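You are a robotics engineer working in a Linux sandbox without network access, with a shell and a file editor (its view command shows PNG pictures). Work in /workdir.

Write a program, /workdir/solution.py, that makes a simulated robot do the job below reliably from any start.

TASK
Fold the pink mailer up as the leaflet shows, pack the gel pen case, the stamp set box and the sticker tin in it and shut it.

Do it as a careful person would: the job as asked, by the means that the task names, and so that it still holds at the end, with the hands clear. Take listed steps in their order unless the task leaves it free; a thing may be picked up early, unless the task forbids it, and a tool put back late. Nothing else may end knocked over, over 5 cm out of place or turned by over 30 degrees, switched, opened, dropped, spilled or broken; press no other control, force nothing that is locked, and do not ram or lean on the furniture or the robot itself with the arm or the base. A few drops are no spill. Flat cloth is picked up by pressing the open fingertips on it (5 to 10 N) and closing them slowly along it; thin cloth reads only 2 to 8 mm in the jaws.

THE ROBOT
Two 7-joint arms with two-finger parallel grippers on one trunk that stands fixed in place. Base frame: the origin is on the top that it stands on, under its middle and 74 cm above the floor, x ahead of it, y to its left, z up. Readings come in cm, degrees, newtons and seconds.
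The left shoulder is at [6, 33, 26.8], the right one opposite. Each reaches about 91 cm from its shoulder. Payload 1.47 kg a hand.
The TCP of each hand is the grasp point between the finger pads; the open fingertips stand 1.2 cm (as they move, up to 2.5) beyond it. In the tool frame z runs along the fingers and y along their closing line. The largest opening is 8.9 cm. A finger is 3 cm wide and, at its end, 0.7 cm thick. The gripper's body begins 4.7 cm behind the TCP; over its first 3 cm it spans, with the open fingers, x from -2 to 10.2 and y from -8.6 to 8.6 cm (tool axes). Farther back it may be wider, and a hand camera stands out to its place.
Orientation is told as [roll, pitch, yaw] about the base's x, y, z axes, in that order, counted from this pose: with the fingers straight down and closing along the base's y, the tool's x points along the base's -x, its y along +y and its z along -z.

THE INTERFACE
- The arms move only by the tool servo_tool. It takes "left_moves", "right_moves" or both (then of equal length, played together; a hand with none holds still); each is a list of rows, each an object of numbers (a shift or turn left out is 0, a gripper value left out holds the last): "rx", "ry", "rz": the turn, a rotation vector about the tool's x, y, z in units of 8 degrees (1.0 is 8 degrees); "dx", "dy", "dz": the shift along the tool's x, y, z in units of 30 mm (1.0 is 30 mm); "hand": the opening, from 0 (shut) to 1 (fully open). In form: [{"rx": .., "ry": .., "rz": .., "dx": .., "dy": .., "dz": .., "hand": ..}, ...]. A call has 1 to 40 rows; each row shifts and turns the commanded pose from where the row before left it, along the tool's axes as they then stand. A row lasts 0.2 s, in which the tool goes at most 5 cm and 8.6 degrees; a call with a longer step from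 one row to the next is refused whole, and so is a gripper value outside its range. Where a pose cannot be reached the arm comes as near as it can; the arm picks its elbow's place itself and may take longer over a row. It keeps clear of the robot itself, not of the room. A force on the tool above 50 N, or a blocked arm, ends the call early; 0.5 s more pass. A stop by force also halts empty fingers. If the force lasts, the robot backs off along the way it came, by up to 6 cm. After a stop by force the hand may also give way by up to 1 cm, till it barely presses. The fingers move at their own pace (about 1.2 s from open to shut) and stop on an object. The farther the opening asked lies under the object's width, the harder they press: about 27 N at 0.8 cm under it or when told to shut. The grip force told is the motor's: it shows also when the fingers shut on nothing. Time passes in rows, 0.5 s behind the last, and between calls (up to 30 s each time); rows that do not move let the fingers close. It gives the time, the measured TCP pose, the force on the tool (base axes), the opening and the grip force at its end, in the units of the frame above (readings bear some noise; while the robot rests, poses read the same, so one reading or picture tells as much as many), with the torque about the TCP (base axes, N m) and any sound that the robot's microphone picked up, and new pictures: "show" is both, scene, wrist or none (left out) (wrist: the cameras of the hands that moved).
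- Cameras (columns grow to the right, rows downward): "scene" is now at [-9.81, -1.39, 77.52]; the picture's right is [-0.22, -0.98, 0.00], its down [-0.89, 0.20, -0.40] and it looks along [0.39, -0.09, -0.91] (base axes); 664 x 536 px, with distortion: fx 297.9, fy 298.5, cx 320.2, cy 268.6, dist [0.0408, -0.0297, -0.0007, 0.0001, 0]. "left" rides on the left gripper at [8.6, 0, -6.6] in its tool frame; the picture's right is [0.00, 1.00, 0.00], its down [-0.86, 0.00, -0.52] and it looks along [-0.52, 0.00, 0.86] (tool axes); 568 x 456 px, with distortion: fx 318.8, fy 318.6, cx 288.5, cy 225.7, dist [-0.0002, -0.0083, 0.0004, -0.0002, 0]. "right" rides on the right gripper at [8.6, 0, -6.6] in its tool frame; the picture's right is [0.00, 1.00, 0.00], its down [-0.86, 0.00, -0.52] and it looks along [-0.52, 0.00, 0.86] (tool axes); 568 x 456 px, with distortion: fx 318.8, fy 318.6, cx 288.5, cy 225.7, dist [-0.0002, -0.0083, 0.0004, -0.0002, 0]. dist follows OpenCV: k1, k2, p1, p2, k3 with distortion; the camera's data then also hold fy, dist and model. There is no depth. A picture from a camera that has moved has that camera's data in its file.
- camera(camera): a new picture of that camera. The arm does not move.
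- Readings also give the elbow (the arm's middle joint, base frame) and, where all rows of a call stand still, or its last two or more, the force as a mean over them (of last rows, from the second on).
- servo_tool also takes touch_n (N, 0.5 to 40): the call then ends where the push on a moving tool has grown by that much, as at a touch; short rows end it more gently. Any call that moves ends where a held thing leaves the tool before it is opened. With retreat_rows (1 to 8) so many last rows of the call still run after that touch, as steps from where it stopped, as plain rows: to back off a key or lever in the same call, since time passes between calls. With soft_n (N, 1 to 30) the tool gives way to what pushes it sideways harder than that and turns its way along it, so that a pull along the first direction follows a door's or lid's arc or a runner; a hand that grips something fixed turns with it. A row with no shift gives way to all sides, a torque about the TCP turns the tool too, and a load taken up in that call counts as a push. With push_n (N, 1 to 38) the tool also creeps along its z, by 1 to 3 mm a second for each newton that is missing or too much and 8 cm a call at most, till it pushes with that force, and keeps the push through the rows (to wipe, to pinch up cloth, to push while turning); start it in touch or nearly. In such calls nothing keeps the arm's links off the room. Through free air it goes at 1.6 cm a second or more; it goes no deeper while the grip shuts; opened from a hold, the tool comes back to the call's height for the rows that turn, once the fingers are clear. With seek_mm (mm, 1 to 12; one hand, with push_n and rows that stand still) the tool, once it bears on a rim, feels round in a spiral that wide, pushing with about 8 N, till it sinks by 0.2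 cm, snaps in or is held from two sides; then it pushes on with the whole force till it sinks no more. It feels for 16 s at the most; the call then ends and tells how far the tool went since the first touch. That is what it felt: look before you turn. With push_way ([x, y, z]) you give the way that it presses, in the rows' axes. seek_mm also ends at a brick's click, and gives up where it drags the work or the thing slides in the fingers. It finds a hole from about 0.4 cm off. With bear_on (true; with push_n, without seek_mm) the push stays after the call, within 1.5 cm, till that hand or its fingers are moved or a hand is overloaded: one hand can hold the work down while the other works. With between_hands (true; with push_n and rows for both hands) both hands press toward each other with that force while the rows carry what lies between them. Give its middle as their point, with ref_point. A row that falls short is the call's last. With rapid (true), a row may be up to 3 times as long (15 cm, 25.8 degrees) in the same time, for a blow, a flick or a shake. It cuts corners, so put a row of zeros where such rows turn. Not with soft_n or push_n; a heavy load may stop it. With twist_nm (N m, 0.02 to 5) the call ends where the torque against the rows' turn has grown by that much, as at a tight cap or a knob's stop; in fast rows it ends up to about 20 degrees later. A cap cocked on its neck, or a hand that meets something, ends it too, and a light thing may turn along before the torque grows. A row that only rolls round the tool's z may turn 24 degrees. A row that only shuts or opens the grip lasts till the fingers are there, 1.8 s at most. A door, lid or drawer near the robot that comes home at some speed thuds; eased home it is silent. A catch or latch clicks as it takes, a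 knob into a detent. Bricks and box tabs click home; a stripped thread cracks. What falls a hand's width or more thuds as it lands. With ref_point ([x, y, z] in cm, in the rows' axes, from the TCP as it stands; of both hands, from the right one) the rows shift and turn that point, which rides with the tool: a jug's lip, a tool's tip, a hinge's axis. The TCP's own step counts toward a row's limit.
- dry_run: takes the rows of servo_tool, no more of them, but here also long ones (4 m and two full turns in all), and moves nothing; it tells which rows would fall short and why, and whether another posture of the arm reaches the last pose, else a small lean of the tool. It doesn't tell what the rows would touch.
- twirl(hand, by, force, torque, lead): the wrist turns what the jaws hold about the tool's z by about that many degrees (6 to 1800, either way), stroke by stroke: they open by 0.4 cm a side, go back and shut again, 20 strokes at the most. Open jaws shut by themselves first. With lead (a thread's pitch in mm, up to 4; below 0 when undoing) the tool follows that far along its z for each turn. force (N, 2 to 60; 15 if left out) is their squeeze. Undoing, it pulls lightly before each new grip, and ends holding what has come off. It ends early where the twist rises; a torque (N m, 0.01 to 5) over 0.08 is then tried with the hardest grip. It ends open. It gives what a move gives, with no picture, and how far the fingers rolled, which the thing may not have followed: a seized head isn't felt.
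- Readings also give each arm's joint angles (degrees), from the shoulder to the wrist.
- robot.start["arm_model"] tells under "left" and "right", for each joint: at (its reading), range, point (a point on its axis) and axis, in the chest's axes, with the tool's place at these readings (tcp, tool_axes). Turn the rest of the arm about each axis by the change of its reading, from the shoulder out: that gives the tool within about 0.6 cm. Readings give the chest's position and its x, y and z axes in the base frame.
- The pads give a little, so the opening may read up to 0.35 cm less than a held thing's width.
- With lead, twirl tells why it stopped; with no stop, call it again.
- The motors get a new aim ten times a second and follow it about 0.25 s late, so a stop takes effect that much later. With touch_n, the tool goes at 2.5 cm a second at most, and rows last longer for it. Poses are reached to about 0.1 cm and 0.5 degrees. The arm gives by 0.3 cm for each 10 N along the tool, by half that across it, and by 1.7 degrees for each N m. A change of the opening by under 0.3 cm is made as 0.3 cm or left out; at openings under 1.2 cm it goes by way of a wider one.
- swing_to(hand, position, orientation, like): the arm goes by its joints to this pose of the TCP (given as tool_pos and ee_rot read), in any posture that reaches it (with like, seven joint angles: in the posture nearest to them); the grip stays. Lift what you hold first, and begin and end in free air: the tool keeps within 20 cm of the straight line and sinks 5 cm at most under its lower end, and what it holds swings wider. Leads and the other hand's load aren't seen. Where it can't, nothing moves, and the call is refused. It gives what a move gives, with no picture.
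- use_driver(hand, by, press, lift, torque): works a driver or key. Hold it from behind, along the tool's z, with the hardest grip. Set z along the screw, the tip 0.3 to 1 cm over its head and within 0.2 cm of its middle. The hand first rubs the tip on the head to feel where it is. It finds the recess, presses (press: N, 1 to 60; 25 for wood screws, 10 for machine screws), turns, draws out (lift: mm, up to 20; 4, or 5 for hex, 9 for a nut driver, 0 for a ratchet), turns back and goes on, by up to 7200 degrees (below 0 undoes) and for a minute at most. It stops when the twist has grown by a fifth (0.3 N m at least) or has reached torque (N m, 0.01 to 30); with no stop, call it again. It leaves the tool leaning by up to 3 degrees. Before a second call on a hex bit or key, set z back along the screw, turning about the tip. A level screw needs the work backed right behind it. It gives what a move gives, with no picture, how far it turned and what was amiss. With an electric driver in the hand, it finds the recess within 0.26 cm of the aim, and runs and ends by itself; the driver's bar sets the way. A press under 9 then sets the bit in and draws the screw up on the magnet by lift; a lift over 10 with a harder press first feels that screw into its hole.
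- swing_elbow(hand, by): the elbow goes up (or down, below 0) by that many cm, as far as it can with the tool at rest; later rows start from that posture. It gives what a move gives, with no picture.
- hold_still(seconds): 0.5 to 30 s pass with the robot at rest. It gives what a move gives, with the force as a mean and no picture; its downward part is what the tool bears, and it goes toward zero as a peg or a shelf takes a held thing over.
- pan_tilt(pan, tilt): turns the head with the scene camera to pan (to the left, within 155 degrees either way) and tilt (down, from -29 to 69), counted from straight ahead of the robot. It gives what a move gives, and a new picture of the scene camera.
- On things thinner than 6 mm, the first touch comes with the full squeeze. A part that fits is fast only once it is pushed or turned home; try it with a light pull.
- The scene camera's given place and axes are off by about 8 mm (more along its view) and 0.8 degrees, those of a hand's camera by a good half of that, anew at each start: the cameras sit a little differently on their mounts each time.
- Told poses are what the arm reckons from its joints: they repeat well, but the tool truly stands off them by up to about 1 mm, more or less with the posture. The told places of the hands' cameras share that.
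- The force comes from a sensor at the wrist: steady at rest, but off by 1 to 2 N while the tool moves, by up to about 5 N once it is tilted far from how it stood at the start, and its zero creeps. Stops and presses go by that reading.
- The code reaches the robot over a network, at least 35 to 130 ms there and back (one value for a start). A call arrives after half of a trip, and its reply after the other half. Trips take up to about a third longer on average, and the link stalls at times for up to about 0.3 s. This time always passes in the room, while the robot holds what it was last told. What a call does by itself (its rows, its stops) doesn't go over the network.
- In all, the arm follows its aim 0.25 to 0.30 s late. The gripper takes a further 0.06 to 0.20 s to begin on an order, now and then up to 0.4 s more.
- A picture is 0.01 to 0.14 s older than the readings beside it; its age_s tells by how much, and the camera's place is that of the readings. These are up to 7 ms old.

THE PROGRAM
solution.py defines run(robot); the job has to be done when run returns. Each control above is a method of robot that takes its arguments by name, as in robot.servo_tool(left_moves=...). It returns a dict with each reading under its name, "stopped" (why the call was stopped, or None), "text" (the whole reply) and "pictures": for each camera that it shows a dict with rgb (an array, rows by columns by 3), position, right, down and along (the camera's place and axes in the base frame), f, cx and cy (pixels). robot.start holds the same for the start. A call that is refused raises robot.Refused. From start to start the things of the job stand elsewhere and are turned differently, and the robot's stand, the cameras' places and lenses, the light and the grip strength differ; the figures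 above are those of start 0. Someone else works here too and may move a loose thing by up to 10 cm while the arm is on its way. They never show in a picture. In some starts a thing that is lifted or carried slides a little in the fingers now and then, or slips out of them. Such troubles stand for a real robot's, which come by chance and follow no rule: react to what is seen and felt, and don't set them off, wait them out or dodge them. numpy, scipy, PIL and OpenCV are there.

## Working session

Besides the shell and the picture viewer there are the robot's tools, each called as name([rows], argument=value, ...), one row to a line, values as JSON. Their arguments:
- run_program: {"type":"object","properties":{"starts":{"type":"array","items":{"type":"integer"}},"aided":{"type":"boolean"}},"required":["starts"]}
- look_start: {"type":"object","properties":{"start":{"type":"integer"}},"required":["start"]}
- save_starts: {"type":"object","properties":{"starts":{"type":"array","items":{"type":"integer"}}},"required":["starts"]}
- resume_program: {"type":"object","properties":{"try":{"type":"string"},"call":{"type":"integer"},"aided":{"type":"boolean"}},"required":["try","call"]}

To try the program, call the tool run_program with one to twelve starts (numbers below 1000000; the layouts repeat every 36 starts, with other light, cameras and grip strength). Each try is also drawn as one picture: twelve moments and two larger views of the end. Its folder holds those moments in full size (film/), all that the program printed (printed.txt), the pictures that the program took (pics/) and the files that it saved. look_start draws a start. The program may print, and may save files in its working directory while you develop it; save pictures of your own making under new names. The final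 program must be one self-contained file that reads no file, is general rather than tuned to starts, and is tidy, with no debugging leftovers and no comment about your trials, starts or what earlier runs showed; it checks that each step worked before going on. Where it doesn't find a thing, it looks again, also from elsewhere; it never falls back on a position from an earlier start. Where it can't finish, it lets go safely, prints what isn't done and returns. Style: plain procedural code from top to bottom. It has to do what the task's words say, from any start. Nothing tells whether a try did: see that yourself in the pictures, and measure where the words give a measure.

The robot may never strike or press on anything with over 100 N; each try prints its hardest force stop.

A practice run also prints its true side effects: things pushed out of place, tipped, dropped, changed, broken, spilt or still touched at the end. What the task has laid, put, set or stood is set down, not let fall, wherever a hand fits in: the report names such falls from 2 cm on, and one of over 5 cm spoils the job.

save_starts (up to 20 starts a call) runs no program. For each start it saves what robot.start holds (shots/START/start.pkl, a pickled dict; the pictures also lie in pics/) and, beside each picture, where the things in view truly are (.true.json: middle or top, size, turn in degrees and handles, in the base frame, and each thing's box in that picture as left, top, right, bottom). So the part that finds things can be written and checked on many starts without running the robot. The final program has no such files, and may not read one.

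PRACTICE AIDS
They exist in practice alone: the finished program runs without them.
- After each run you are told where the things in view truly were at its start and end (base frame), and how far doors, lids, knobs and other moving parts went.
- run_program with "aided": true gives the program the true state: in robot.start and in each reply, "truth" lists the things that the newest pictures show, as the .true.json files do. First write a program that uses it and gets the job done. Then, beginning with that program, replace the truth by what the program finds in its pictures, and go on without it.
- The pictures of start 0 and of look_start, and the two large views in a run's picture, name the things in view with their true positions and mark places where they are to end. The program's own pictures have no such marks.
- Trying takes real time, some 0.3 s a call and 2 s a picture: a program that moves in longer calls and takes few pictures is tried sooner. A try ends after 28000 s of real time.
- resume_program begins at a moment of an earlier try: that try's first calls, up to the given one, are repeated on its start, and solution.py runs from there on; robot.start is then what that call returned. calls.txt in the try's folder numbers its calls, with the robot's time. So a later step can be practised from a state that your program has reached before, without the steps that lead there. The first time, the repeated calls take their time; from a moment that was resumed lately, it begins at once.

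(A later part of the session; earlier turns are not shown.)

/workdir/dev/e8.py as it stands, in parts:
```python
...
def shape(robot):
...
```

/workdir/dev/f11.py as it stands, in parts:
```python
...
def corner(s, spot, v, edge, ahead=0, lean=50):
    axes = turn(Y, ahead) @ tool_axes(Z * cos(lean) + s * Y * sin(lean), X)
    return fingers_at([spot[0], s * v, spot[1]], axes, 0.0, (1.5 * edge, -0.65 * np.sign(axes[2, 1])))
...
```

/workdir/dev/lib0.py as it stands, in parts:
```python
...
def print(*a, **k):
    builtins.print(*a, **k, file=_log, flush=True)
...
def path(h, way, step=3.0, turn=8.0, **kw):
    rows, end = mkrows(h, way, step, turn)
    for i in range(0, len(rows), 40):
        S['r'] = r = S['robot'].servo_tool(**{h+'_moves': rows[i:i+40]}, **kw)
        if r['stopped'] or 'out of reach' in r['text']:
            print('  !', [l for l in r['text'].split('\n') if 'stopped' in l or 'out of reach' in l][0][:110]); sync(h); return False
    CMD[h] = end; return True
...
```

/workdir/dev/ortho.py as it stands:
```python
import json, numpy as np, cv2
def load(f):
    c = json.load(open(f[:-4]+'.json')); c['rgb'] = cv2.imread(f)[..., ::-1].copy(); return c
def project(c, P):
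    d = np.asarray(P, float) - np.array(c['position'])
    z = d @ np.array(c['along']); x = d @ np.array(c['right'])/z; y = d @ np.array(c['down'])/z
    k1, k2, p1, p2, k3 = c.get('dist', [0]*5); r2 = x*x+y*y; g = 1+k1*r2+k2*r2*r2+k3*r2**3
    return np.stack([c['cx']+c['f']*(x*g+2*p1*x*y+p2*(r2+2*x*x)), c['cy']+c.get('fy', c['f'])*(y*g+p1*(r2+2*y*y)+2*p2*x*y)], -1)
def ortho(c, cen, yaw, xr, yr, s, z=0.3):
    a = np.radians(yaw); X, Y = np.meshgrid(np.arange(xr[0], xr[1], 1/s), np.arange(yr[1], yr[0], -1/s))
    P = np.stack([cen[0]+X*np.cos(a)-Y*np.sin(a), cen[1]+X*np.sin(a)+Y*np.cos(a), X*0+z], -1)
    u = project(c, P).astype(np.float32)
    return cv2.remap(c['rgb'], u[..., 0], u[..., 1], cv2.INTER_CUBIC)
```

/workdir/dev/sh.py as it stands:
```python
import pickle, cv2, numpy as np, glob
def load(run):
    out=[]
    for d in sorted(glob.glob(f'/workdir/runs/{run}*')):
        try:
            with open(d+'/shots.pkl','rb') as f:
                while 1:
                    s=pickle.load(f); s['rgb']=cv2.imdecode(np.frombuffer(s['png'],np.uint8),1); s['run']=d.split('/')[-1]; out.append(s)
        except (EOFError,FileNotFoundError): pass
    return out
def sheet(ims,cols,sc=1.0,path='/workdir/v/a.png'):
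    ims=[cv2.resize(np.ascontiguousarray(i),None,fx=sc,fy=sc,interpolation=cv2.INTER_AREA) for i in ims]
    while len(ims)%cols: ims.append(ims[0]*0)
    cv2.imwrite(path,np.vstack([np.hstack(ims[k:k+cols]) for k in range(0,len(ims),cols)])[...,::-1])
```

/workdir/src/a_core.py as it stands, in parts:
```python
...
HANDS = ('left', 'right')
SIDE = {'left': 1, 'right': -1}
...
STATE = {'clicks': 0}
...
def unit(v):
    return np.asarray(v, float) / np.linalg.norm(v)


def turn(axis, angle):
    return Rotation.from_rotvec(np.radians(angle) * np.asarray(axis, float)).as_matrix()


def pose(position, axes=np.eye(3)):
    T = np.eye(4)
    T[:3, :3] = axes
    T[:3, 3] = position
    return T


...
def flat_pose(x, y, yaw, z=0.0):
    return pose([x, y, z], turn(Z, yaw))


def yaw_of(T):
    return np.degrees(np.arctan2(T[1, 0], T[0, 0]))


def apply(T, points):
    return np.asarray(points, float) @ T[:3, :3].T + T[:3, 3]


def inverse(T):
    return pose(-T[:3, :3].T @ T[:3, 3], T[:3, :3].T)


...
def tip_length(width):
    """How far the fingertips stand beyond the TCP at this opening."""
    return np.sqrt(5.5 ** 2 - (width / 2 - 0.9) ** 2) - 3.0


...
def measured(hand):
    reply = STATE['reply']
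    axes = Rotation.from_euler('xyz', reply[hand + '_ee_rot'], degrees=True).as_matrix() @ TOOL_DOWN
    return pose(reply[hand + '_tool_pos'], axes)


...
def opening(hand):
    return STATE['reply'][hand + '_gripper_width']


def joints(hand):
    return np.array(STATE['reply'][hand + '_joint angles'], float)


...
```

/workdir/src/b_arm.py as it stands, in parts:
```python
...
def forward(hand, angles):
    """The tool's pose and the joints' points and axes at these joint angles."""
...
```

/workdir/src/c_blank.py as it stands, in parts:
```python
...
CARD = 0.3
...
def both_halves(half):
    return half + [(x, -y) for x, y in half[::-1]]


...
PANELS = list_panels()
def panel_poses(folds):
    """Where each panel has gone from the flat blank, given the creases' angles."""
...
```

View /workdir/v/a.png

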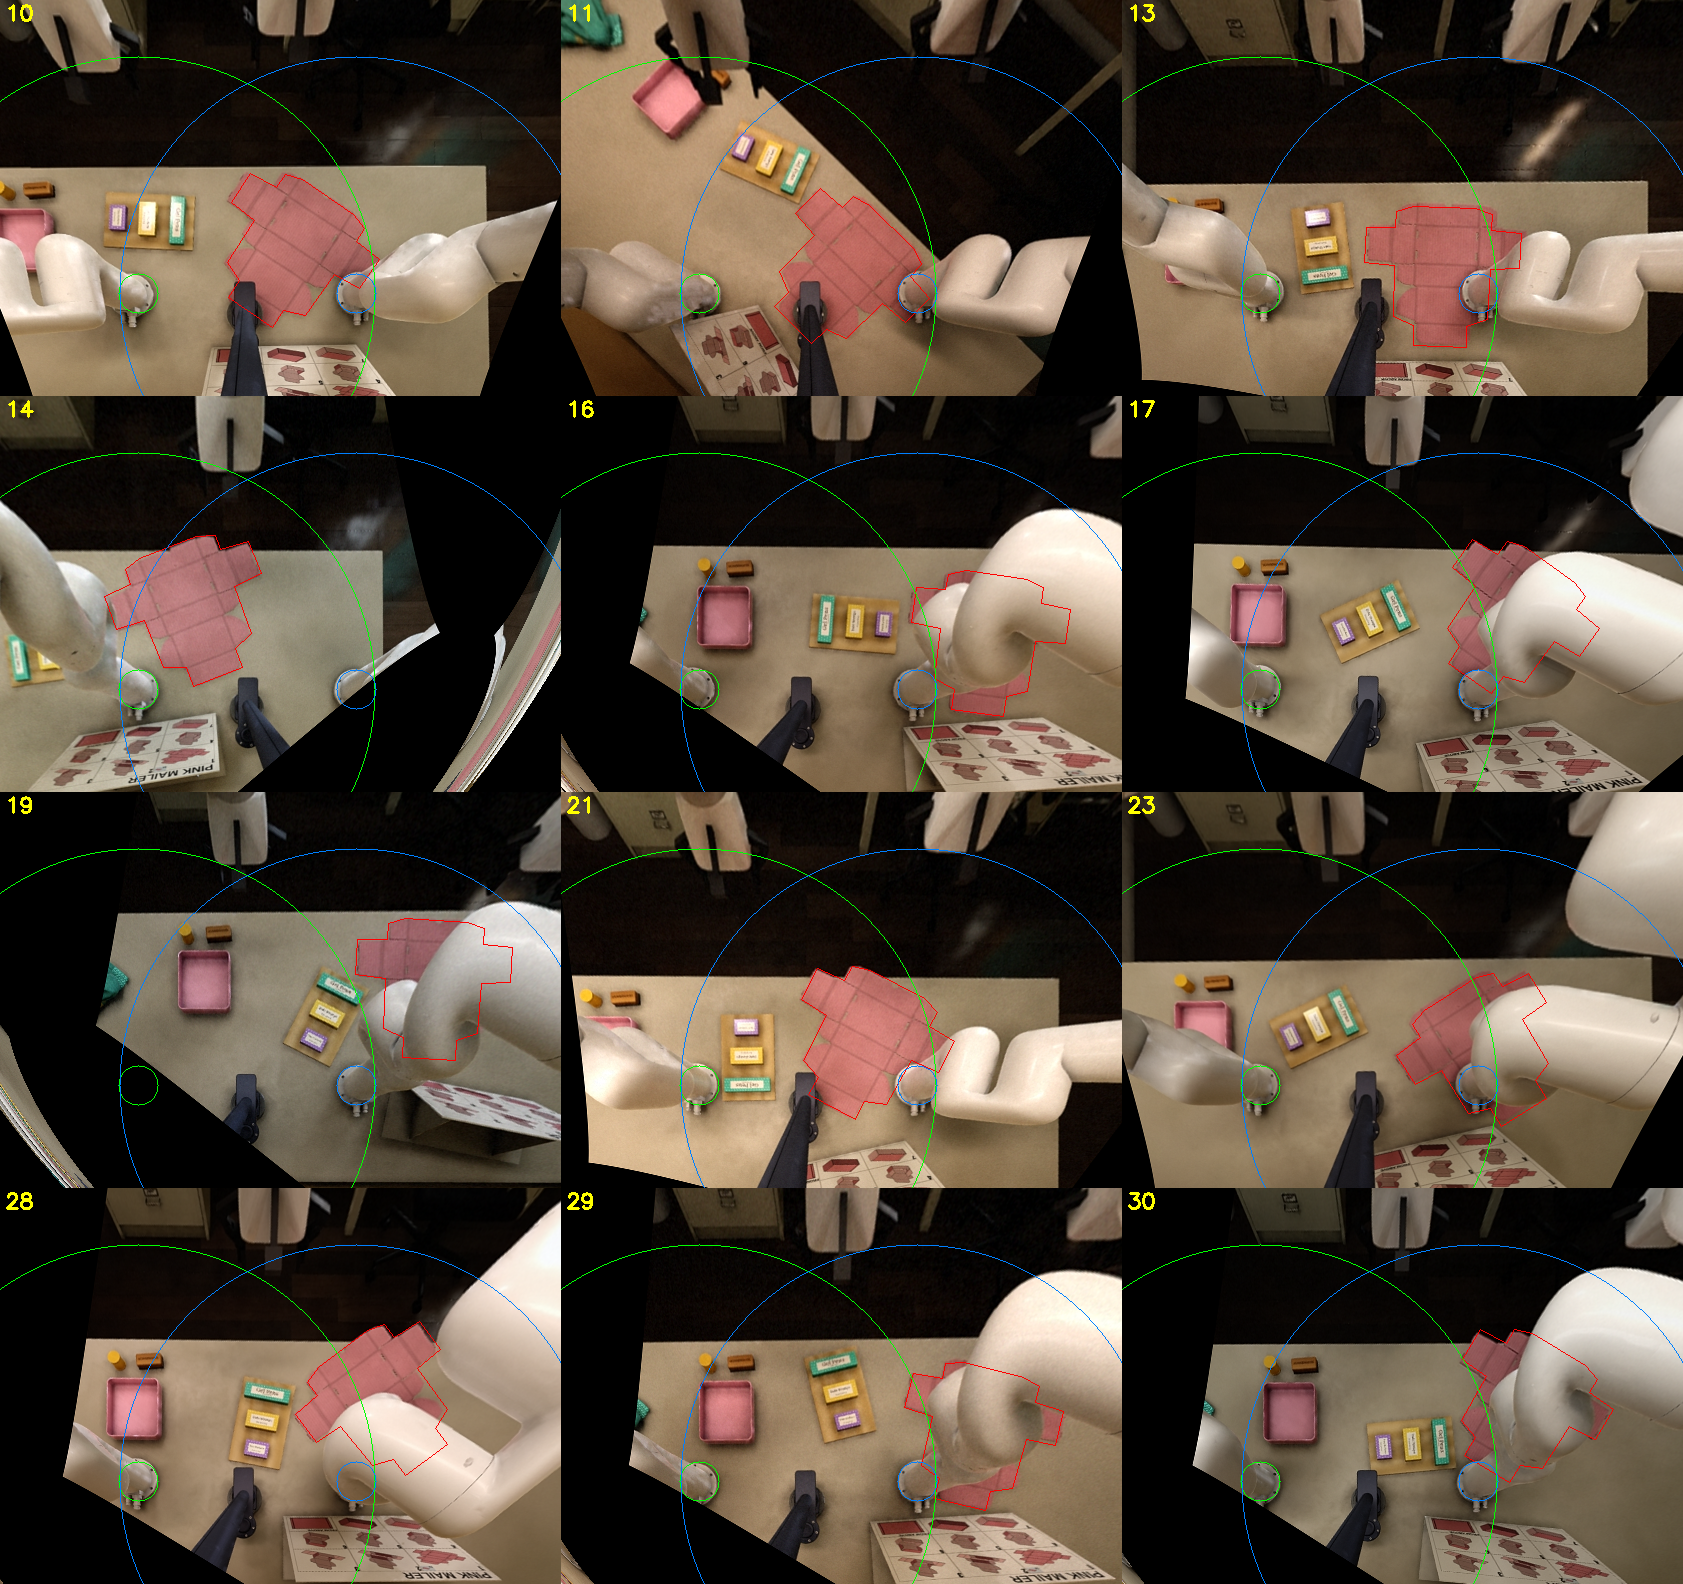

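```bash
cd /workdir/dev; cat > p0.py <<'E'
from geo import *
from sh import load, sheet
from ortho import project
S=load('046')
print(len(S), [ (s['tag'],s['hand']) for s in S if s['run'].endswith('start1')])
def col(s,P):
    u=project(s,P); ok=(u[:,0]>2)&(u[:,0]<565)&(u[:,1]>2)&(u[:,1]<330)
    if ok.sum()<2: return None
    u=u[ok].astype(int); return np.median(s['rgb'][u[:,1],u[:,0]],0)
for s in S:
    if s['tag']!='survey': continue
    T={t['name']:t for t in s['truth']}; im=s['rgb'].reshape(-1,3).astype(float); br=im[im.sum(1)>250]; tab=np.median(br,0)
    out=f"{s['run'][9:]:>3} {s['hand'][0]} table {tab.astype(int)}"
    for n,pts in (('pink mailer',[(a,b,.3) for a in(-6,0,6) for b in(-3,0,3)]),('order board',[(7.3,b,.6) for b in(-3,0,3,6)]),('gel pen case',[(a,b,2.2) for a in(-6,6) for b in(-1,1)]),('stamp set box',[(a,b,2.3) for a in(-4.3,4.3) for b in(-1,1)]),('sticker tin',[(a,b,2.2) for a in(-3.1,3.1) for b in(-1,1)]),('caddy',[(a,b,.3) for a in(-2,2) for b in(-2,2)])):
        if n in T:
            c=col(s,apply(flat_pose(*T[n]['centre'][:2],T[n]['yaw']),pts))
            if c is not None: l=np.log(c/tab); out+=f" {n[:3]}({l[0]-l[1]:.2f} {l[2]-l[1]:.2f} {l[1]:.1f})"
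    print(out)
sheet([s['rgb'] for s in S if s['run'].endswith('start21') and s['tag'] in('survey','front','side','sticker tin','stamp set box')][:9],3,0.8)
E
python3 p0.py
```

```text
132 [('survey', 'left'), ('survey', 'right'), ('over', 'right'), ('low', 'right'), ('side', 'left'), ('side', 'right'), ('front', 'left'), ('front', 'right'), ('gel pen case', 'right'), ('stamp set box', 'right'), ('sticker tin', 'right')]
  1 l table [171 156 143] gel(-1.03 -0.03 0.1) sta(0.05 -0.77 0.2) sti(0.10 0.44 -0.0)
  1 r table [149 137 124] pin(0.30 0.16 -0.1)
 11 l table [151 131 100] pin(0.36 0.20 -0.3) gel(-0.83 0.02 0.2) sta(0.02 -0.88 0.3) sti(0.18 0.67 -0.2)
 11 r table [199 145 130] pin(0.13 0.05 -0.0) gel(-0.76 -0.05 0.5)
 13 l table [223 208 184] gel(-0.56 -0.08 -0.6) sta(-0.08 -0.16 0.1) sti(0.06 0.20 -0.1)
 13 r table [160 135 110] pin(0.29 0.16 -0.1) gel(-0.81 -0.02 0.2) sta(0.02 -0.89 0.2) sti(0.14 0.58 -0.2)
 14 l table [163 138 110] pin(0.30 0.20 -0.3) gel(-0.64 0.09 -0.3) sta(-0.02 -0.56 0.4) sti(0.06 0.52 -0.0)
 14 r table [175 165 145]
 17 l table [184 164 135] gel(-0.49 -0.02 0.1) sta(0.08 -0.58 0.1) sti(0.08 0.19 0.0)
 17 r table [157 122 106] pin(0.22 0.15 -0.2) gel(-0.73 0.03 0.5) sta(-0.13 -0.56 0.5) sti(0.01 0.49 0.1)
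 19 l table [146 130 106]
 19 r table [160 138 120] pin(0.30 0.20 -0.2) gel(-0.68 0.02 0.3) sta(-0.03 -0.38 0.3) sti(0.06 0.27 -0.1)
 21 l table [227 198 162] sta(-0.03 -0.69 0.1) sti(0.13 0.46 -0.3)
 21 r table [208 168 139] pin(0.23 0.16 -0.0) sta(-0.20 -0.57 0.4) sti(0.07 0.47 0.1)
 29 l table [160 144 113] gel(-0.75 0.05 0.4) sta(0.04 -0.74 0.4) sti(0.13 0.50 -0.0)
 29 r table [177 150 119] pin(0.30 0.21 -0.2) gel(-0.79 0.04 0.3) sta(-0.05 -0.44 0.4) sti(0.01 0.34 0.1)
  3 l table [180 170 152]
  3 r table [157 138 121] gel(-0.68 0.02 0.4) sta(-0.01 -0.72 0.2) sti(-0.02 0.16 0.1)
 30 l table [133 125 104] sta(0.03 -0.77 0.2) sti(0.33 0.70 -0.8)
 30 r table [150 113 100] pin(0.20 0.13 -0.2) gel(-0.76 0.02 0.6) sta(-0.15 -0.49 0.6) sti(-0.04 0.43 0.1)
  6 l table [195 177 147] pin(0.30 0.18 -0.2) gel(-0.51 -0.05 -0.8) sta(-0.01 -0.42 0.1) sti(0.04 0.33 -0.1)
  6 r table [207 190 174] pin(0.18 0.09 -0.0)
  7 l table [175 148 116] sta(0.05 -0.60 0.2) sti(0.18 0.57 -0.2)
  7 r table [169 119  97] pin(0.19 0.13 -0.1) gel(-0.87 0.01 0.4) sta(-0.17 -0.54 0.4) sti(-0.11 0.35 0.0)
```

View /workdir/v/a.png

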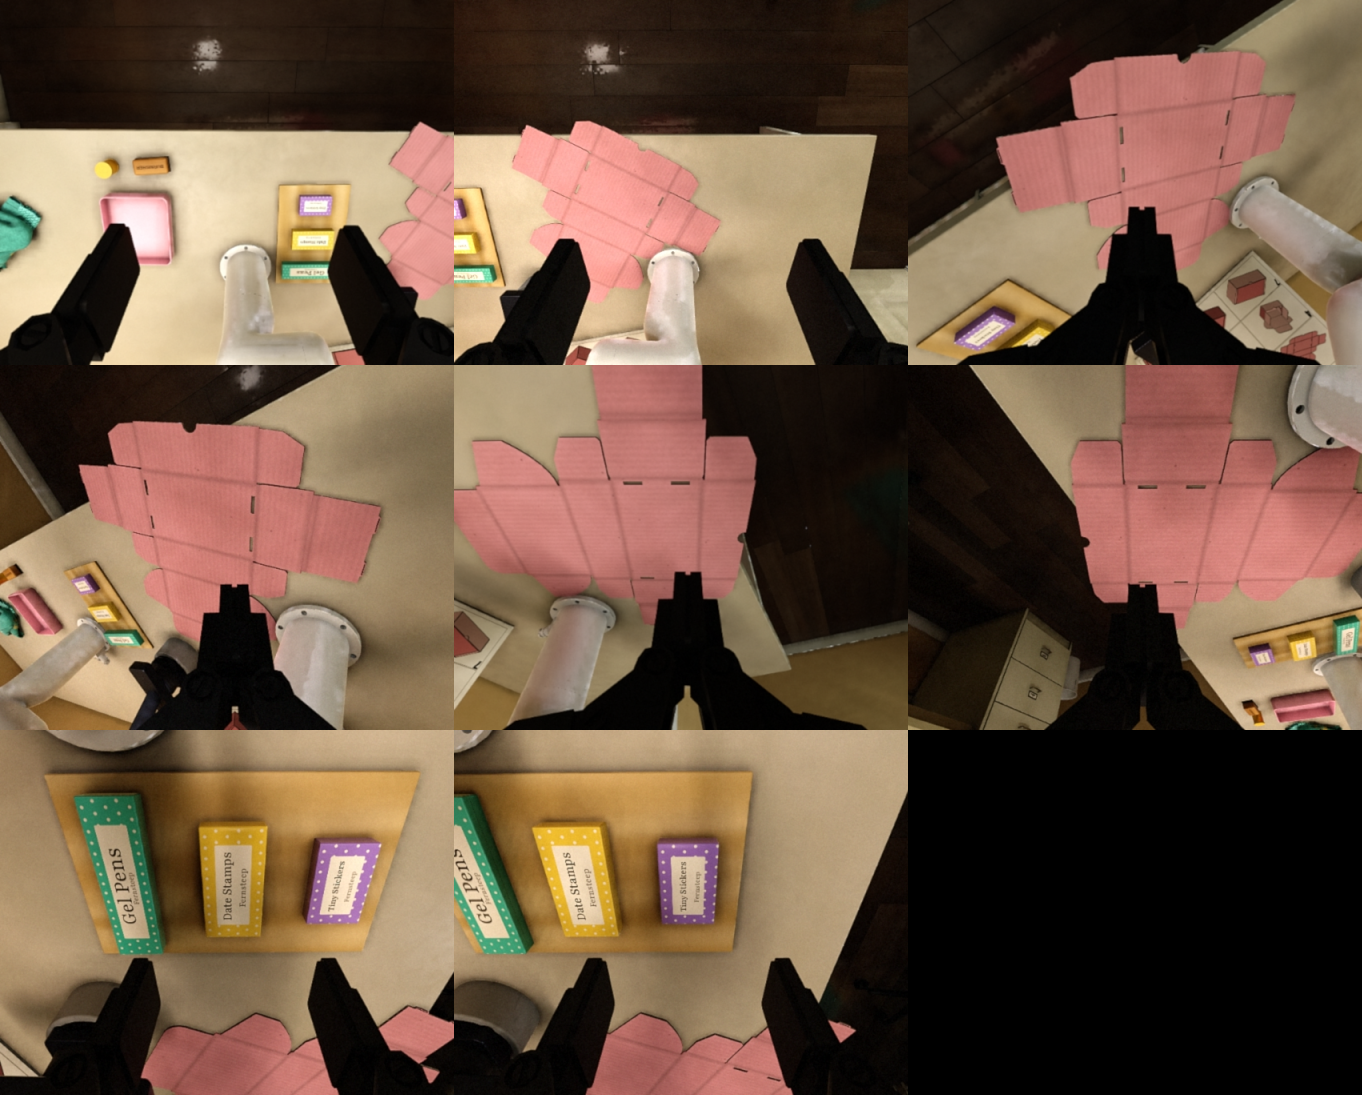

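```bash
cd /workdir/dev; cat > p1.py <<'E'
from geo import *
from sh import load, sheet
from ortho import project, ortho
S=load('046'); ims=[]
for n in ('gel pen case','stamp set box','sticker tin'):
  k=0
  for s in S:
    if s['tag']==n:
        T={t['name']:t for t in s['truth']}
        if n not in T: continue
        t=T[n]; im=ortho(s,t['centre'][:2],t['yaw'],(-8,8),(-4,4),20,t['foot_top_z'][1]).copy()
        for x in range(0,320,20): im[-5:,x]=0
        for y in range(0,160,20): im[y,:5]=0
        ims.append(im); k+=1
        if k==4: break
sheet(ims,4)
E
python3 p1.py
```

```text
(no output)
```

View /workdir/v/a.png

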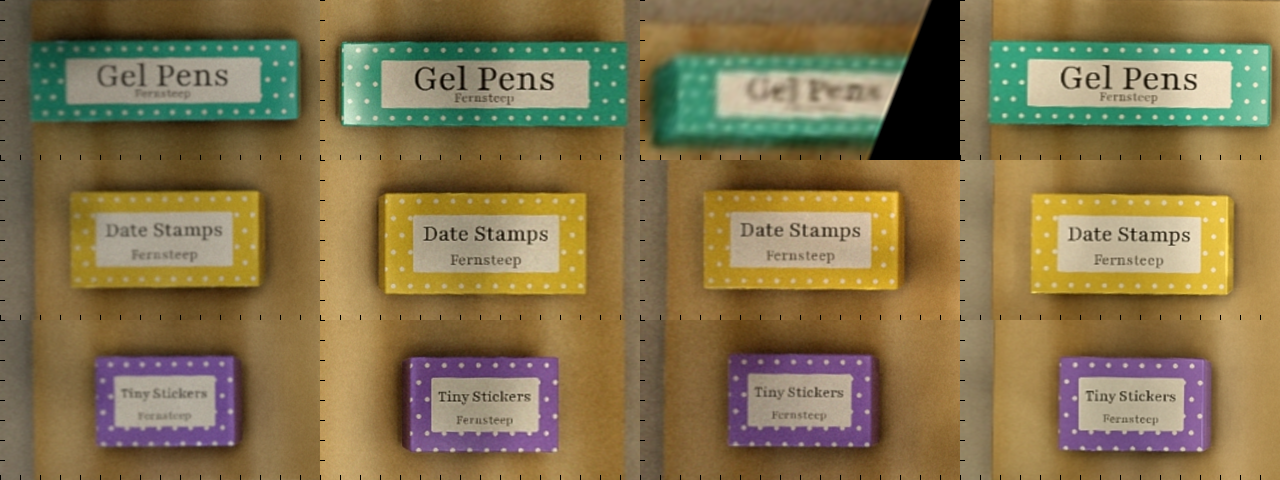

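```bash
cd /workdir; cat > src/d_sight.py <<'E'
# ---------------------------------------------------------------- seeing

MOUNT_DOUBT = np.array([0.4, 0.4, 0.7, 0.45, 0.45, 0.45])


def take_picture(hand):
    picture = dict(STATE['robot'].camera(camera=hand)['pictures'][hand], hand=hand)
    picture['balls'] = np.vstack([robot_balls(h) for h in HANDS])
    return prepared(picture)


def prepared(picture):
    """The picture with its tints (red and blue against green), its pinkness and the part that the robot leaves free."""
    rgb = cv2.GaussianBlur(picture['rgb'].astype(np.float32), (0, 0), 0.7)
    logs = np.log(rgb + 10)
    red, blue = logs[..., 0] - logs[..., 1], logs[..., 2] - logs[..., 1]
    pink = np.clip(np.minimum(red + blue, 2 * (red - blue)), 0, 0.6) * np.clip((rgb[..., 0] - 30) / 35, 0, 1)
    free = np.ones(pink.shape, np.uint8)
    balls = picture['balls']
    depths = apply(inverse(camera_pose(picture)), balls[:, :3])[:, 2]
    for pixel, radius, depth in zip(project(picture, balls[:, :3]), balls[:, 3], depths):
        if depth > 2 * radius:
            cv2.circle(free, tuple(int(c) for c in pixel), int(picture['f'] * radius / depth), 0, -1)
    return dict(picture, red=red, blue=blue, light=rgb.mean(-1), pink=pink, free=free.astype(np.float32))


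def camera_pose(picture, mount=None):
    """The camera's pose: as told, and corrected for the way it sits on its mount."""
    mount = STATE['mount'][picture['hand']] if mount is None else mount
    told = pose(picture['position'], np.column_stack([picture['right'], picture['down'], picture['along']]))
    return told @ pose(mount[:3], Rotation.from_rotvec(mount[3:], degrees=True).as_matrix())


def project(picture, points, mount=None):
    p = apply(inverse(camera_pose(picture, mount)), points)
    x, y = np.moveaxis(p[..., :2] / np.maximum(p[..., 2:], 0.5), -1, 0)
    k1, k2, p1, p2, k3 = picture['dist']
    r2 = np.minimum(x * x + y * y, 2.0)
    gain = 1 + r2 * (k1 + r2 * (k2 + r2 * k3))
    near = r2 < 2.0
    return np.stack([picture['cx'] + picture['f'] * (x * gain + near * (2 * p1 * x * y + p2 * (r2 + 2 * x * x))),
                     picture['cy'] + picture['fy'] * (y * gain + near * (2 * p2 * x * y + p1 * (r2 + 2 * y * y)))], -1)


def sample(image, pixels):
    pixels = np.clip(pixels, -100, 2000).astype(np.float32)
    return cv2.remap(image, pixels[..., 0], pixels[..., 1], cv2.INTER_LINEAR)


def plane(corner, size, cell, z):
    """The points of a level grid; rows run along x and columns along y."""
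    x, y = np.meshgrid(*[c + np.arange(0, s, cell) for c, s in zip(corner, size)], indexing='ij')
    return np.stack([x, y, np.full_like(x, z, float)], -1)


def stencil(outlines, yaw, cell, reach):
    """A mask of outlines turned by an angle, with their origin in its middle."""
    half = int(reach / cell)
    mask = np.zeros((2 * half + 1,) * 2, np.uint8)
    for outline in outlines:
        corners = np.asarray(outline, float)[:, :2] @ turn(Z, yaw)[:2, :2].T / cell + half
        cv2.fillPoly(mask, [np.round(corners[:, ::-1] * 16).astype(np.int32)], 255, cv2.LINE_AA, 4)
    return mask.astype(np.float32) / 255


def correlate(grid, mask):
    return cv2.filter2D(grid.astype(np.float32), -1, mask, borderType=cv2.BORDER_CONSTANT)


def list_rim_points():
    """Points along the panels' edges: the panel's number, the point and one a little outside it."""
    rows = []
    for number, (_, _, _, outline) in enumerate(PANELS.values()):
        corners = np.array(outline, float)
        for a, b in zip(corners, np.roll(corners, -1, 0)):
            out = unit([b[1] - a[1], a[0] - b[0]])
            out *= np.sign(out @ (a + b - 2 * corners.mean(0)))
            count = int(np.linalg.norm(b - a) / 0.6)
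            along = unit(b - a)
            for share in (np.arange(count) + 0.5) / max(count, 1):
                p = a + share * (b - a)
                rows.append([number, *p, CARD / 2, *(p + 0.2 * along), CARD / 2, *(p + 0.2 * out), CARD / 2])
    rows = np.array(rows)
    return rows[:, 0].astype(int), rows[:, 1:].reshape(-1, 3, 3)


RIM_PANEL, RIM_POINTS = list_rim_points()


def rim_points(B, folds):
    poses = (B @ np.array(list(panel_poses(folds).values())))[RIM_PANEL]
    return np.einsum('nij,nkj->nki', poses[:, :3, :3], RIM_POINTS) + poses[:, None, :3, 3]


def silhouette(picture, B, folds, mount=None):
    mask = np.zeros(picture['pink'].shape, np.uint8)
    for name, T in panel_poses(folds).items():
        corners = project(picture, apply(B @ T, [(x, y, CARD / 2) for x, y in PANELS[name][3]]), mount)
        cv2.fillPoly(mask, [np.round(np.clip(corners, -2000, 2000) * 16).astype(np.int32)], 1, cv2.LINE_8, 4)
    return mask.astype(np.float32)


def match_edges(picture, B, folds, mount, reach):
    """Pairs the model's outline with pink edges up to a distance away.
    Gives the rim points' numbers, their normals and the edges' places in the picture, and how many were looked for."""
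    points = rim_points(B, folds)
    at, along, out = np.moveaxis(project(picture, points, mount), 1, 0)
    normal = (along - at)[:, ::-1] * [1, -1]
    normal /= np.linalg.norm(normal, axis=1, keepdims=True) + 1e-9
    normal *= np.sign(np.sum(normal * (out - at), 1, keepdims=True))
    scale = picture['f'] / np.linalg.norm(points[:, 0] - picture['position'], axis=1, keepdims=True)
    across = at[:, None] + normal[:, None] * (scale * [-0.5, 0.3, 0.55, 0.9])[..., None]
    inside = sample(silhouette(picture, B, folds, mount), across) > 0.5
    chosen = np.flatnonzero(inside[:, 0] & ~inside[:, 1:].any(1) & (sample(picture['free'], across).min(1) > 0.99))
    if not len(chosen):
        return chosen, normal[chosen], at[chosen], 0
    at, normal, scale = at[chosen], normal[chosen], scale[chosen]
    steps = np.arange(-int(reach * scale.max()) - 4, int(reach * scale.max()) + 5)
    line = at[:, None] + normal[:, None] * steps[:, None]
    profile = sample(picture['pink'], line)
    drop = (profile[:, :-4] + profile[:, 1:-3] - profile[:, 3:-1] - profile[:, 4:]) / 2
    steps = steps[2:-2]
    worth = np.minimum(drop, 0.2 + 0.2 * drop) * (1 - 0.5 * (steps / (reach * scale + 1)) ** 2) * (sample(picture['free'], line)[:, 2:-2] > 0.99)
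    best = np.clip(np.argmax(worth, 1), 1, len(steps) - 2)
    rows = np.arange(len(best))
    before, peak, after = (drop[rows, best + k] for k in (-1, 0, 1))
    offset = steps[best] + np.clip(0.5 * (after - before) / np.maximum(2 * peak - before - after, 1e-3), -1.5, 1.5)
    good = (peak > 0.13) & (worth[rows, best] > 0.07)
    return chosen[good], normal[good], (at + normal * offset[:, None])[good], len(chosen)


def fit_mailer(pictures, B, folds, loose=(), calibrate=False, reaches=(2.0, 1.2, 0.7, 0.4, 0.3)):
    """Fits the mailer's pose, its loose creases and perhaps the cameras' mounts to the outline in pictures.
    Gives the pose, the creases' angles, the mounts and the share of the outline that agrees."""
    count = 3 + len(loose)
    doubt = np.r_[3.0, 3.0, 10.0, [15.0] * len(loose), np.tile(MOUNT_DOUBT, 2 * calibrate)]
    values = np.r_[np.zeros(count), [m for hand in HANDS for m in STATE['mount'][hand]] * calibrate]

    def model(values):
        mounts = dict(zip(HANDS, values[count:].reshape(2, 6))) if calibrate else STATE['mount']
        return B @ flat_pose(*values[:3]), dict(folds, **{n: folds.get(n, 0) + v for n, v in zip(loose, values[3:])}), mounts

    def misses(values):
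        now, angles, mounts = model(values)
        points = rim_points(now, angles)[:, 0]
        return np.concatenate([np.sum((project(p, points[chosen], mounts[p['hand']]) - edges) * normal, 1)
                               for p, (chosen, normal, edges, _) in zip(pictures, matches)])

    for reach in reaches:
        now, angles, mounts = model(values)
        matches = [match_edges(p, now, angles, mounts[p['hand']], reach) for p in pictures]
        for _ in range(3):
            miss = misses(values)
            J = np.array([misses(values + 0.01 * e) - miss for e in np.eye(len(values))]).T / 0.01
            weight = 0.4 / (1 + (miss / (4.0 * reach)) ** 2) ** 2
            values = values - np.linalg.solve(J.T * weight @ J + np.diag(doubt ** -2), J.T * weight @ miss + values / doubt ** 2)
    looked = sum(m[3] for m in matches)
    STATE['last'] = matches, misses(values)
    return (*model(values), np.sum(np.abs(misses(values)) < 2.0) / max(looked, 40))


# ---------------------------------------------------------------- the map of the table

MAP_CORNER, MAP_SIZE = np.array([-20.0, -110.0]), (120, 220)
BLANK_OUTLINES = [panel[3] for panel in PANELS.values()]


def map_layers(pictures):
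    """Per square centimetre of the table's plane: whether it is seen, pink, dark or of the table's colour."""
    grid = plane(MAP_CORNER - 0.25, MAP_SIZE, 0.5, 0.0)
    nearest = np.full(grid.shape[:2], np.inf)
    layers = np.zeros(grid.shape[:2] + (4,), np.float32)
    for picture in pictures:
        pixels = project(picture, grid)
        red, blue, light, pink, free = (sample(picture[name], pixels) for name in ('red', 'blue', 'light', 'pink', 'free'))
        seen = free > 0.99
        bright = np.percentile(light[seen], 90)
        plain = seen & (light > 0.6 * bright) & (pink < 0.2)
        table = (np.hypot(red - np.median(red[plain]), 0.7 * (blue - np.median(blue[plain]))) < 0.11) & (light > 0.35 * bright)
        distance = np.where(seen, np.linalg.norm(grid - picture['position'], axis=-1), np.inf)
        layers[distance < nearest] = np.stack([seen, pink > 0.25, light < 0.3 * bright, table], -1)[distance < nearest]
        nearest = np.minimum(nearest, distance)
    return np.moveaxis(cv2.resize(layers, MAP_SIZE[::-1], interpolation=cv2.INTER_AREA), -1, 0)


def find_blank(pictures):
    """The flat blank's rough pose in the pictures, or None."""
    seen, pink, dark, table = map_layers(pictures)
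    best = 0, None
    for yaw in range(-180, 180, 4):
        inner = stencil(BLANK_OUTLINES, yaw, 1.0, 35)
        around = cv2.dilate(inner, np.ones((5, 5))) - inner
        score = (correlate(pink - (seen - pink), inner) - correlate(pink, around)) / inner.sum()
        cell = np.unravel_index(np.argmax(score), score.shape)
        if score[cell] > best[0]:
            best = score[cell], flat_pose(*(MAP_CORNER + cell), yaw)
    STATE['score'] = best[0]
    return best[1] if best[0] > 0.4 else None


# ---------------------------------------------------------------- the things to pack

# Their length, width and height, and their tint (red, blue) against the table.
ITEMS = {'gel pen case': ((13.5, 4.0, 1.6), (-0.75, 0.0)),
         'stamp set box': ((9.5, 4.8, 1.7), (0.0, -0.7)),
         'sticker tin': ((7.0, 4.5, 1.6), (0.1, 0.45))}
BOARD = 0.6


def oblong(length, width):
    return both_halves([(length / 2, width / 2), (-length / 2, width / 2)])


def find_item(picture, name, corner, size, cell, base=BOARD, yaws=range(0, 180, 6)):
    """Looks in a part of the table for an item's white label in its coloured rim. Gives how well it fits, and its pose."""
    (length, width, height), tint = ITEMS[name]
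    pixels = project(picture, plane(corner, size, cell, base + height))
    red, blue, light, free = (sample(picture[layer], pixels) for layer in ('red', 'blue', 'light', 'free'))
    tints = np.stack([red - 0.11, blue + 0.16], -1)
    along, aside = tints @ unit(tint), np.abs(tints @ unit([-tint[1], tint[0]]))
    colour = np.clip((along - 1.5 * np.maximum(aside - 0.12, 0)) / np.linalg.norm(tint), 0, 1) * free
    white = np.clip(1.3 - np.linalg.norm(tints, axis=-1) / np.linalg.norm(tint), 0, 1) * np.clip(light / 90, 0, 1) * free
    scores = []
    for yaw in yaws:
        whole, label, halo = (stencil([oblong(*s)], yaw, cell, length / 2 + 2) for s in (
            (length, width), (0.72 * length, 0.56 * width), (length + 3, width + 3)))
        rim, halo = (whole - label) / np.sum(whole - label), (halo - whole) / np.sum(halo - whole)
        label /= label.sum()
        scores.append(np.minimum(correlate(colour, rim - 0.6 * label - 0.4 * halo), correlate(white, label - 0.4 * rim)) * 0.5
                      + correlate(colour, rim - 0.6 * label - 0.4 * halo) * 0.5)
    scores = np.array(scores)
    k, i, j = np.unravel_index(np.argmax(scores), scores.shape)
    return scores[k, i, j], flat_pose(corner[0] + i * cell, corner[1] + j * cell, yaws[k], base)


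E
cat >> src/b_arm.py <<'E'
def hand_balls(width):
    """Balls (middle in the tool's frame, radius) that cover a hand and its wrist."""
    tip = tip_length(width)
    fingers = [(x, s * (width / 2 + y), tip - z, r) for s in (1, -1)
               for x, y, z, r in ((0.8, 0.3, 0.7, 1.0), (-0.8, 0.3, 0.7, 1.0), (0, 0.6, 2.2, 1.7), (0, 1.0, 4.2, 1.8), (0, 2.6, 6.3, 2.0))]
    return np.array(fingers + [(0, 0, -6.5, 2.8), (0, 4.5, -7.5, 2.4), (0, -4.5, -7.5, 2.4), (8.8, 0, -6.8, 3.0), (6, 0, -10, 3.0),
                               (-3.5, 0, -10.6, 3.0), (0, 0, -11.5, 5.0), (0, 0, -17, 4.8), (0, 0, -22, 4.8), (0, 0, -27, 5.2)])


def robot_balls(hand):
    """Balls in the base frame that cover an arm as it stands."""
    balls = hand_balls(opening(hand))
    _, points, _ = forward(hand, joints(hand))
    chain = [points[0] * [1, 1, 0], points[0], points[3], points[5], points[6]]
    links = [np.r_[p, 6.5] for a, b in zip(chain, chain[1:]) for p in np.linspace(a, b, 8)]
    return np.vstack([np.c_[apply(measured(hand), balls[:, :3]), balls[:, 3]], links])


E
cd dev; cat > off.py <<'E'
# offline helpers
import sys, glob, time; sys.path.insert(0,'/workdir/dev')
import numpy as np, cv2
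def note(*a): print(*a)
for f in sorted(glob.glob('/workdir/src/*.py')): exec(open(f).read())
from sh import load, sheet
STATE['mount']={h:np.zeros(6) for h in HANDS}
def old(s):
    if 'balls' in s: return prepared(s)
    cam=pose(s['position'],np.column_stack([s['right'],s['down'],s['along']]))
    T,w=s['aim'][s['hand']]; b=hand_balls(w); y=33*SIDE[s['hand']]
    balls=np.vstack([np.c_[apply(T,b[:,:3]),b[:,3]]]+[[[6,q,z,6.5] for z in range(0,30,4)] for q in(33,-33)])
    return prepared(dict(s,balls=balls))
def tr(s,n='pink mailer'):
    return next((t for t in s['truth'] if t['name']==n),None)
def tbox(s):
    m=tr(s); return flat_pose(*m['centre'][:2],m['yaw']%180-90) if m else None
def err(B,T):
    d=inverse(T)@B; return f'({d[0,3]:5.2f} {d[1,3]:5.2f} {yaw_of(d):4.1f})'
def overlay(p,B,folds,reach=0.4):
    im=p['rgb'].copy(); im[p['free']<.5]=im[p['free']<.5]//2+np.uint8([0,0,70])
    for n,T in panel_poses(folds).items():
        cv2.polylines(im,[np.clip(project(p,apply(B@T,[(x,y,.15) for x,y in PANELS[n][3]]))*16,-3e4,3e4).astype(np.int32)],True,(0,255,255),1,cv2.LINE_AA,4)
    for e in match_edges(p,B,folds,None,reach)[2]: cv2.circle(im,(int(e[0]+.5),int(e[1]+.5)),1,(255,255,0),-1)
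    return im
E
cat > p2.py <<'E'
from off import *
S=load('046'); runs=sorted({s['run'] for s in S}); ims=[]
for r in runs:
    P=[old(s) for s in S if s['run']==r]; STATE['mount']={h:np.zeros(6) for h in HANDS}
    sv=[p for p in P if p['tag']=='survey']; t=time.time(); B=find_blank(sv); T=next(tbox(p) for p in sv if tbox(p) is not None)
    B1,_,_,q=fit_mailer(sv,B,{})
    out=f"{r[9:]:>3} {STATE['score']:.2f} {err(B,T)} {err(B1,T)} q{q:.2f} "
    for name in ITEMS:
        sc,I=max((find_item(p,name,MAP_CORNER,MAP_SIZE,0.4) for p in sv),key=lambda a:a[0]); t_=next(tr(p,name) for p in P if tr(p,name))
        d=inverse(flat_pose(*t_['centre'][:2],t_['yaw']))@I; out+=f'| {sc:.2f} {d[0,3]:.1f} {d[1,3]:.1f} {(yaw_of(d)+90)%180-90:.0f}'
    print(out,f'{time.time()-t:.1f}s',[ (p['tag'][:2]+p['hand'][0],err(tbox(p),T)) for p in P if p['tag'] in('front',) and tbox(p) is not None][:1])
    seen,pink,dark,table=map_layers(sv)
    ims.append(np.rot90(np.stack([seen*(1-dark)*(1-table)*255+table*100,seen*(1-dark)*(1-table)*(1-pink)*255+table*100,table*100+(1-seen)*120],-1).astype(np.uint8),2).repeat(2,0).repeat(2,1))
sheet(ims,3)
E
python3 p2.py
```

```text
  1 0.77 (-0.39  0.86  2.0) ( 0.05  0.17 -0.0) q0.71 | 0.56 0.2 -0.7 4| 0.53 0.1 -0.5 -2| 0.45 0.1 -0.8 -2 4.4s [('frl', '( 6.04 -0.07  0.0)')]
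 11 0.57 (-0.64 -1.48 -3.0) (-0.27  0.08  0.2) q0.64 | 0.64 0.2 0.7 1| 0.59 0.4 0.4 1| 0.56 0.2 0.4 1 4.5s [('frl', '( 0.00  0.00  0.0)')]
 13 0.57 ( 0.22 -0.69 -2.0) ( 0.28  0.50 -1.1) q0.68 | 0.34 0.7 -0.6 5| 0.29 0.4 -0.6 5| 0.32 0.5 -1.0 5 4.4s [('frl', '( 0.00  0.00  0.0)')]
 14 0.81 ( 0.16 -0.70 -1.0) ( 0.04 -0.32  0.2) q0.52 | 0.29 0.5 0.3 -3| 0.34 0.8 0.3 -3| 0.60 0.3 -0.0 -3 4.2s [('frl', '(-0.65 -11.75 -8.0)')]
 17 0.78 (-0.94 -0.05 -1.0) (-0.34  0.25  0.0) q0.95 | 0.55 -0.8 -0.6 -2| 0.55 -0.8 -0.6 -2| 0.52 -0.4 -0.3 4 4.3s [('frl', '( 2.21  6.43  9.0)')]
 19 0.84 (-0.63 -1.43 -1.0) ( 0.00 -0.64  0.7) q0.58 | 0.45 0.5 0.0 -3| 0.38 0.4 -0.0 3| 0.56 0.5 -0.5 -3 4.2s [('frl', '( 4.94  1.36  2.0)')]
 21 0.77 (-0.67 -0.24 -0.0) (-0.39 -0.11  0.1) q0.70 | 0.29 -0.6 -0.6 -1| 0.51 -0.0 -0.5 -1| 0.41 -0.2 -0.4 -1 4.0s [('frl', '( 4.35  1.18  2.0)')]
 29 0.77 ( 0.05  0.22  2.0) ( 0.12 -0.07  0.5) q0.96 | 0.45 0.2 -0.3 -1| 0.39 0.4 0.0 5| 0.41 0.5 -0.1 -1 4.0s [('frl', '( 9.83  5.64  8.0)')]
  3 0.41 ( 0.04 -0.22 -0.0) ( 0.03 -0.24 -0.7) q0.96 | 0.40 -0.5 0.1 -1| 0.52 -0.5 0.0 -1| 0.42 -0.5 0.4 -1 4.1s [('frl', '(-3.74  0.03 -7.0)')]
 30 0.83 ( 0.17 -1.06 -1.0) ( 0.30 -0.36  0.2) q0.78 | 0.47 -0.1 0.1 1| 0.34 -0.4 0.2 -5| 0.60 0.1 0.2 1 4.0s [('frl', '( 3.62  3.11 10.0)')]
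  6 0.51 (-0.15  0.13 -0.0) (-0.49  0.01  0.3) q0.64 | 0.14 -0.4 0.5 -5| 0.35 -0.1 -0.1 1| 0.46 -0.6 0.0 1 4.1s [('frl', '( 2.32 -11.08 -14.0)')]
  7 0.78 (-0.02  0.32  2.0) (-0.23  0.13 -0.0) q0.85 | 0.33 0.5 0.1 -1| 0.38 0.1 0.1 -1| 0.44 -0.1 -0.7 -1 4.1s [('frl', '( 4.75  2.53 -3.0)')]
```

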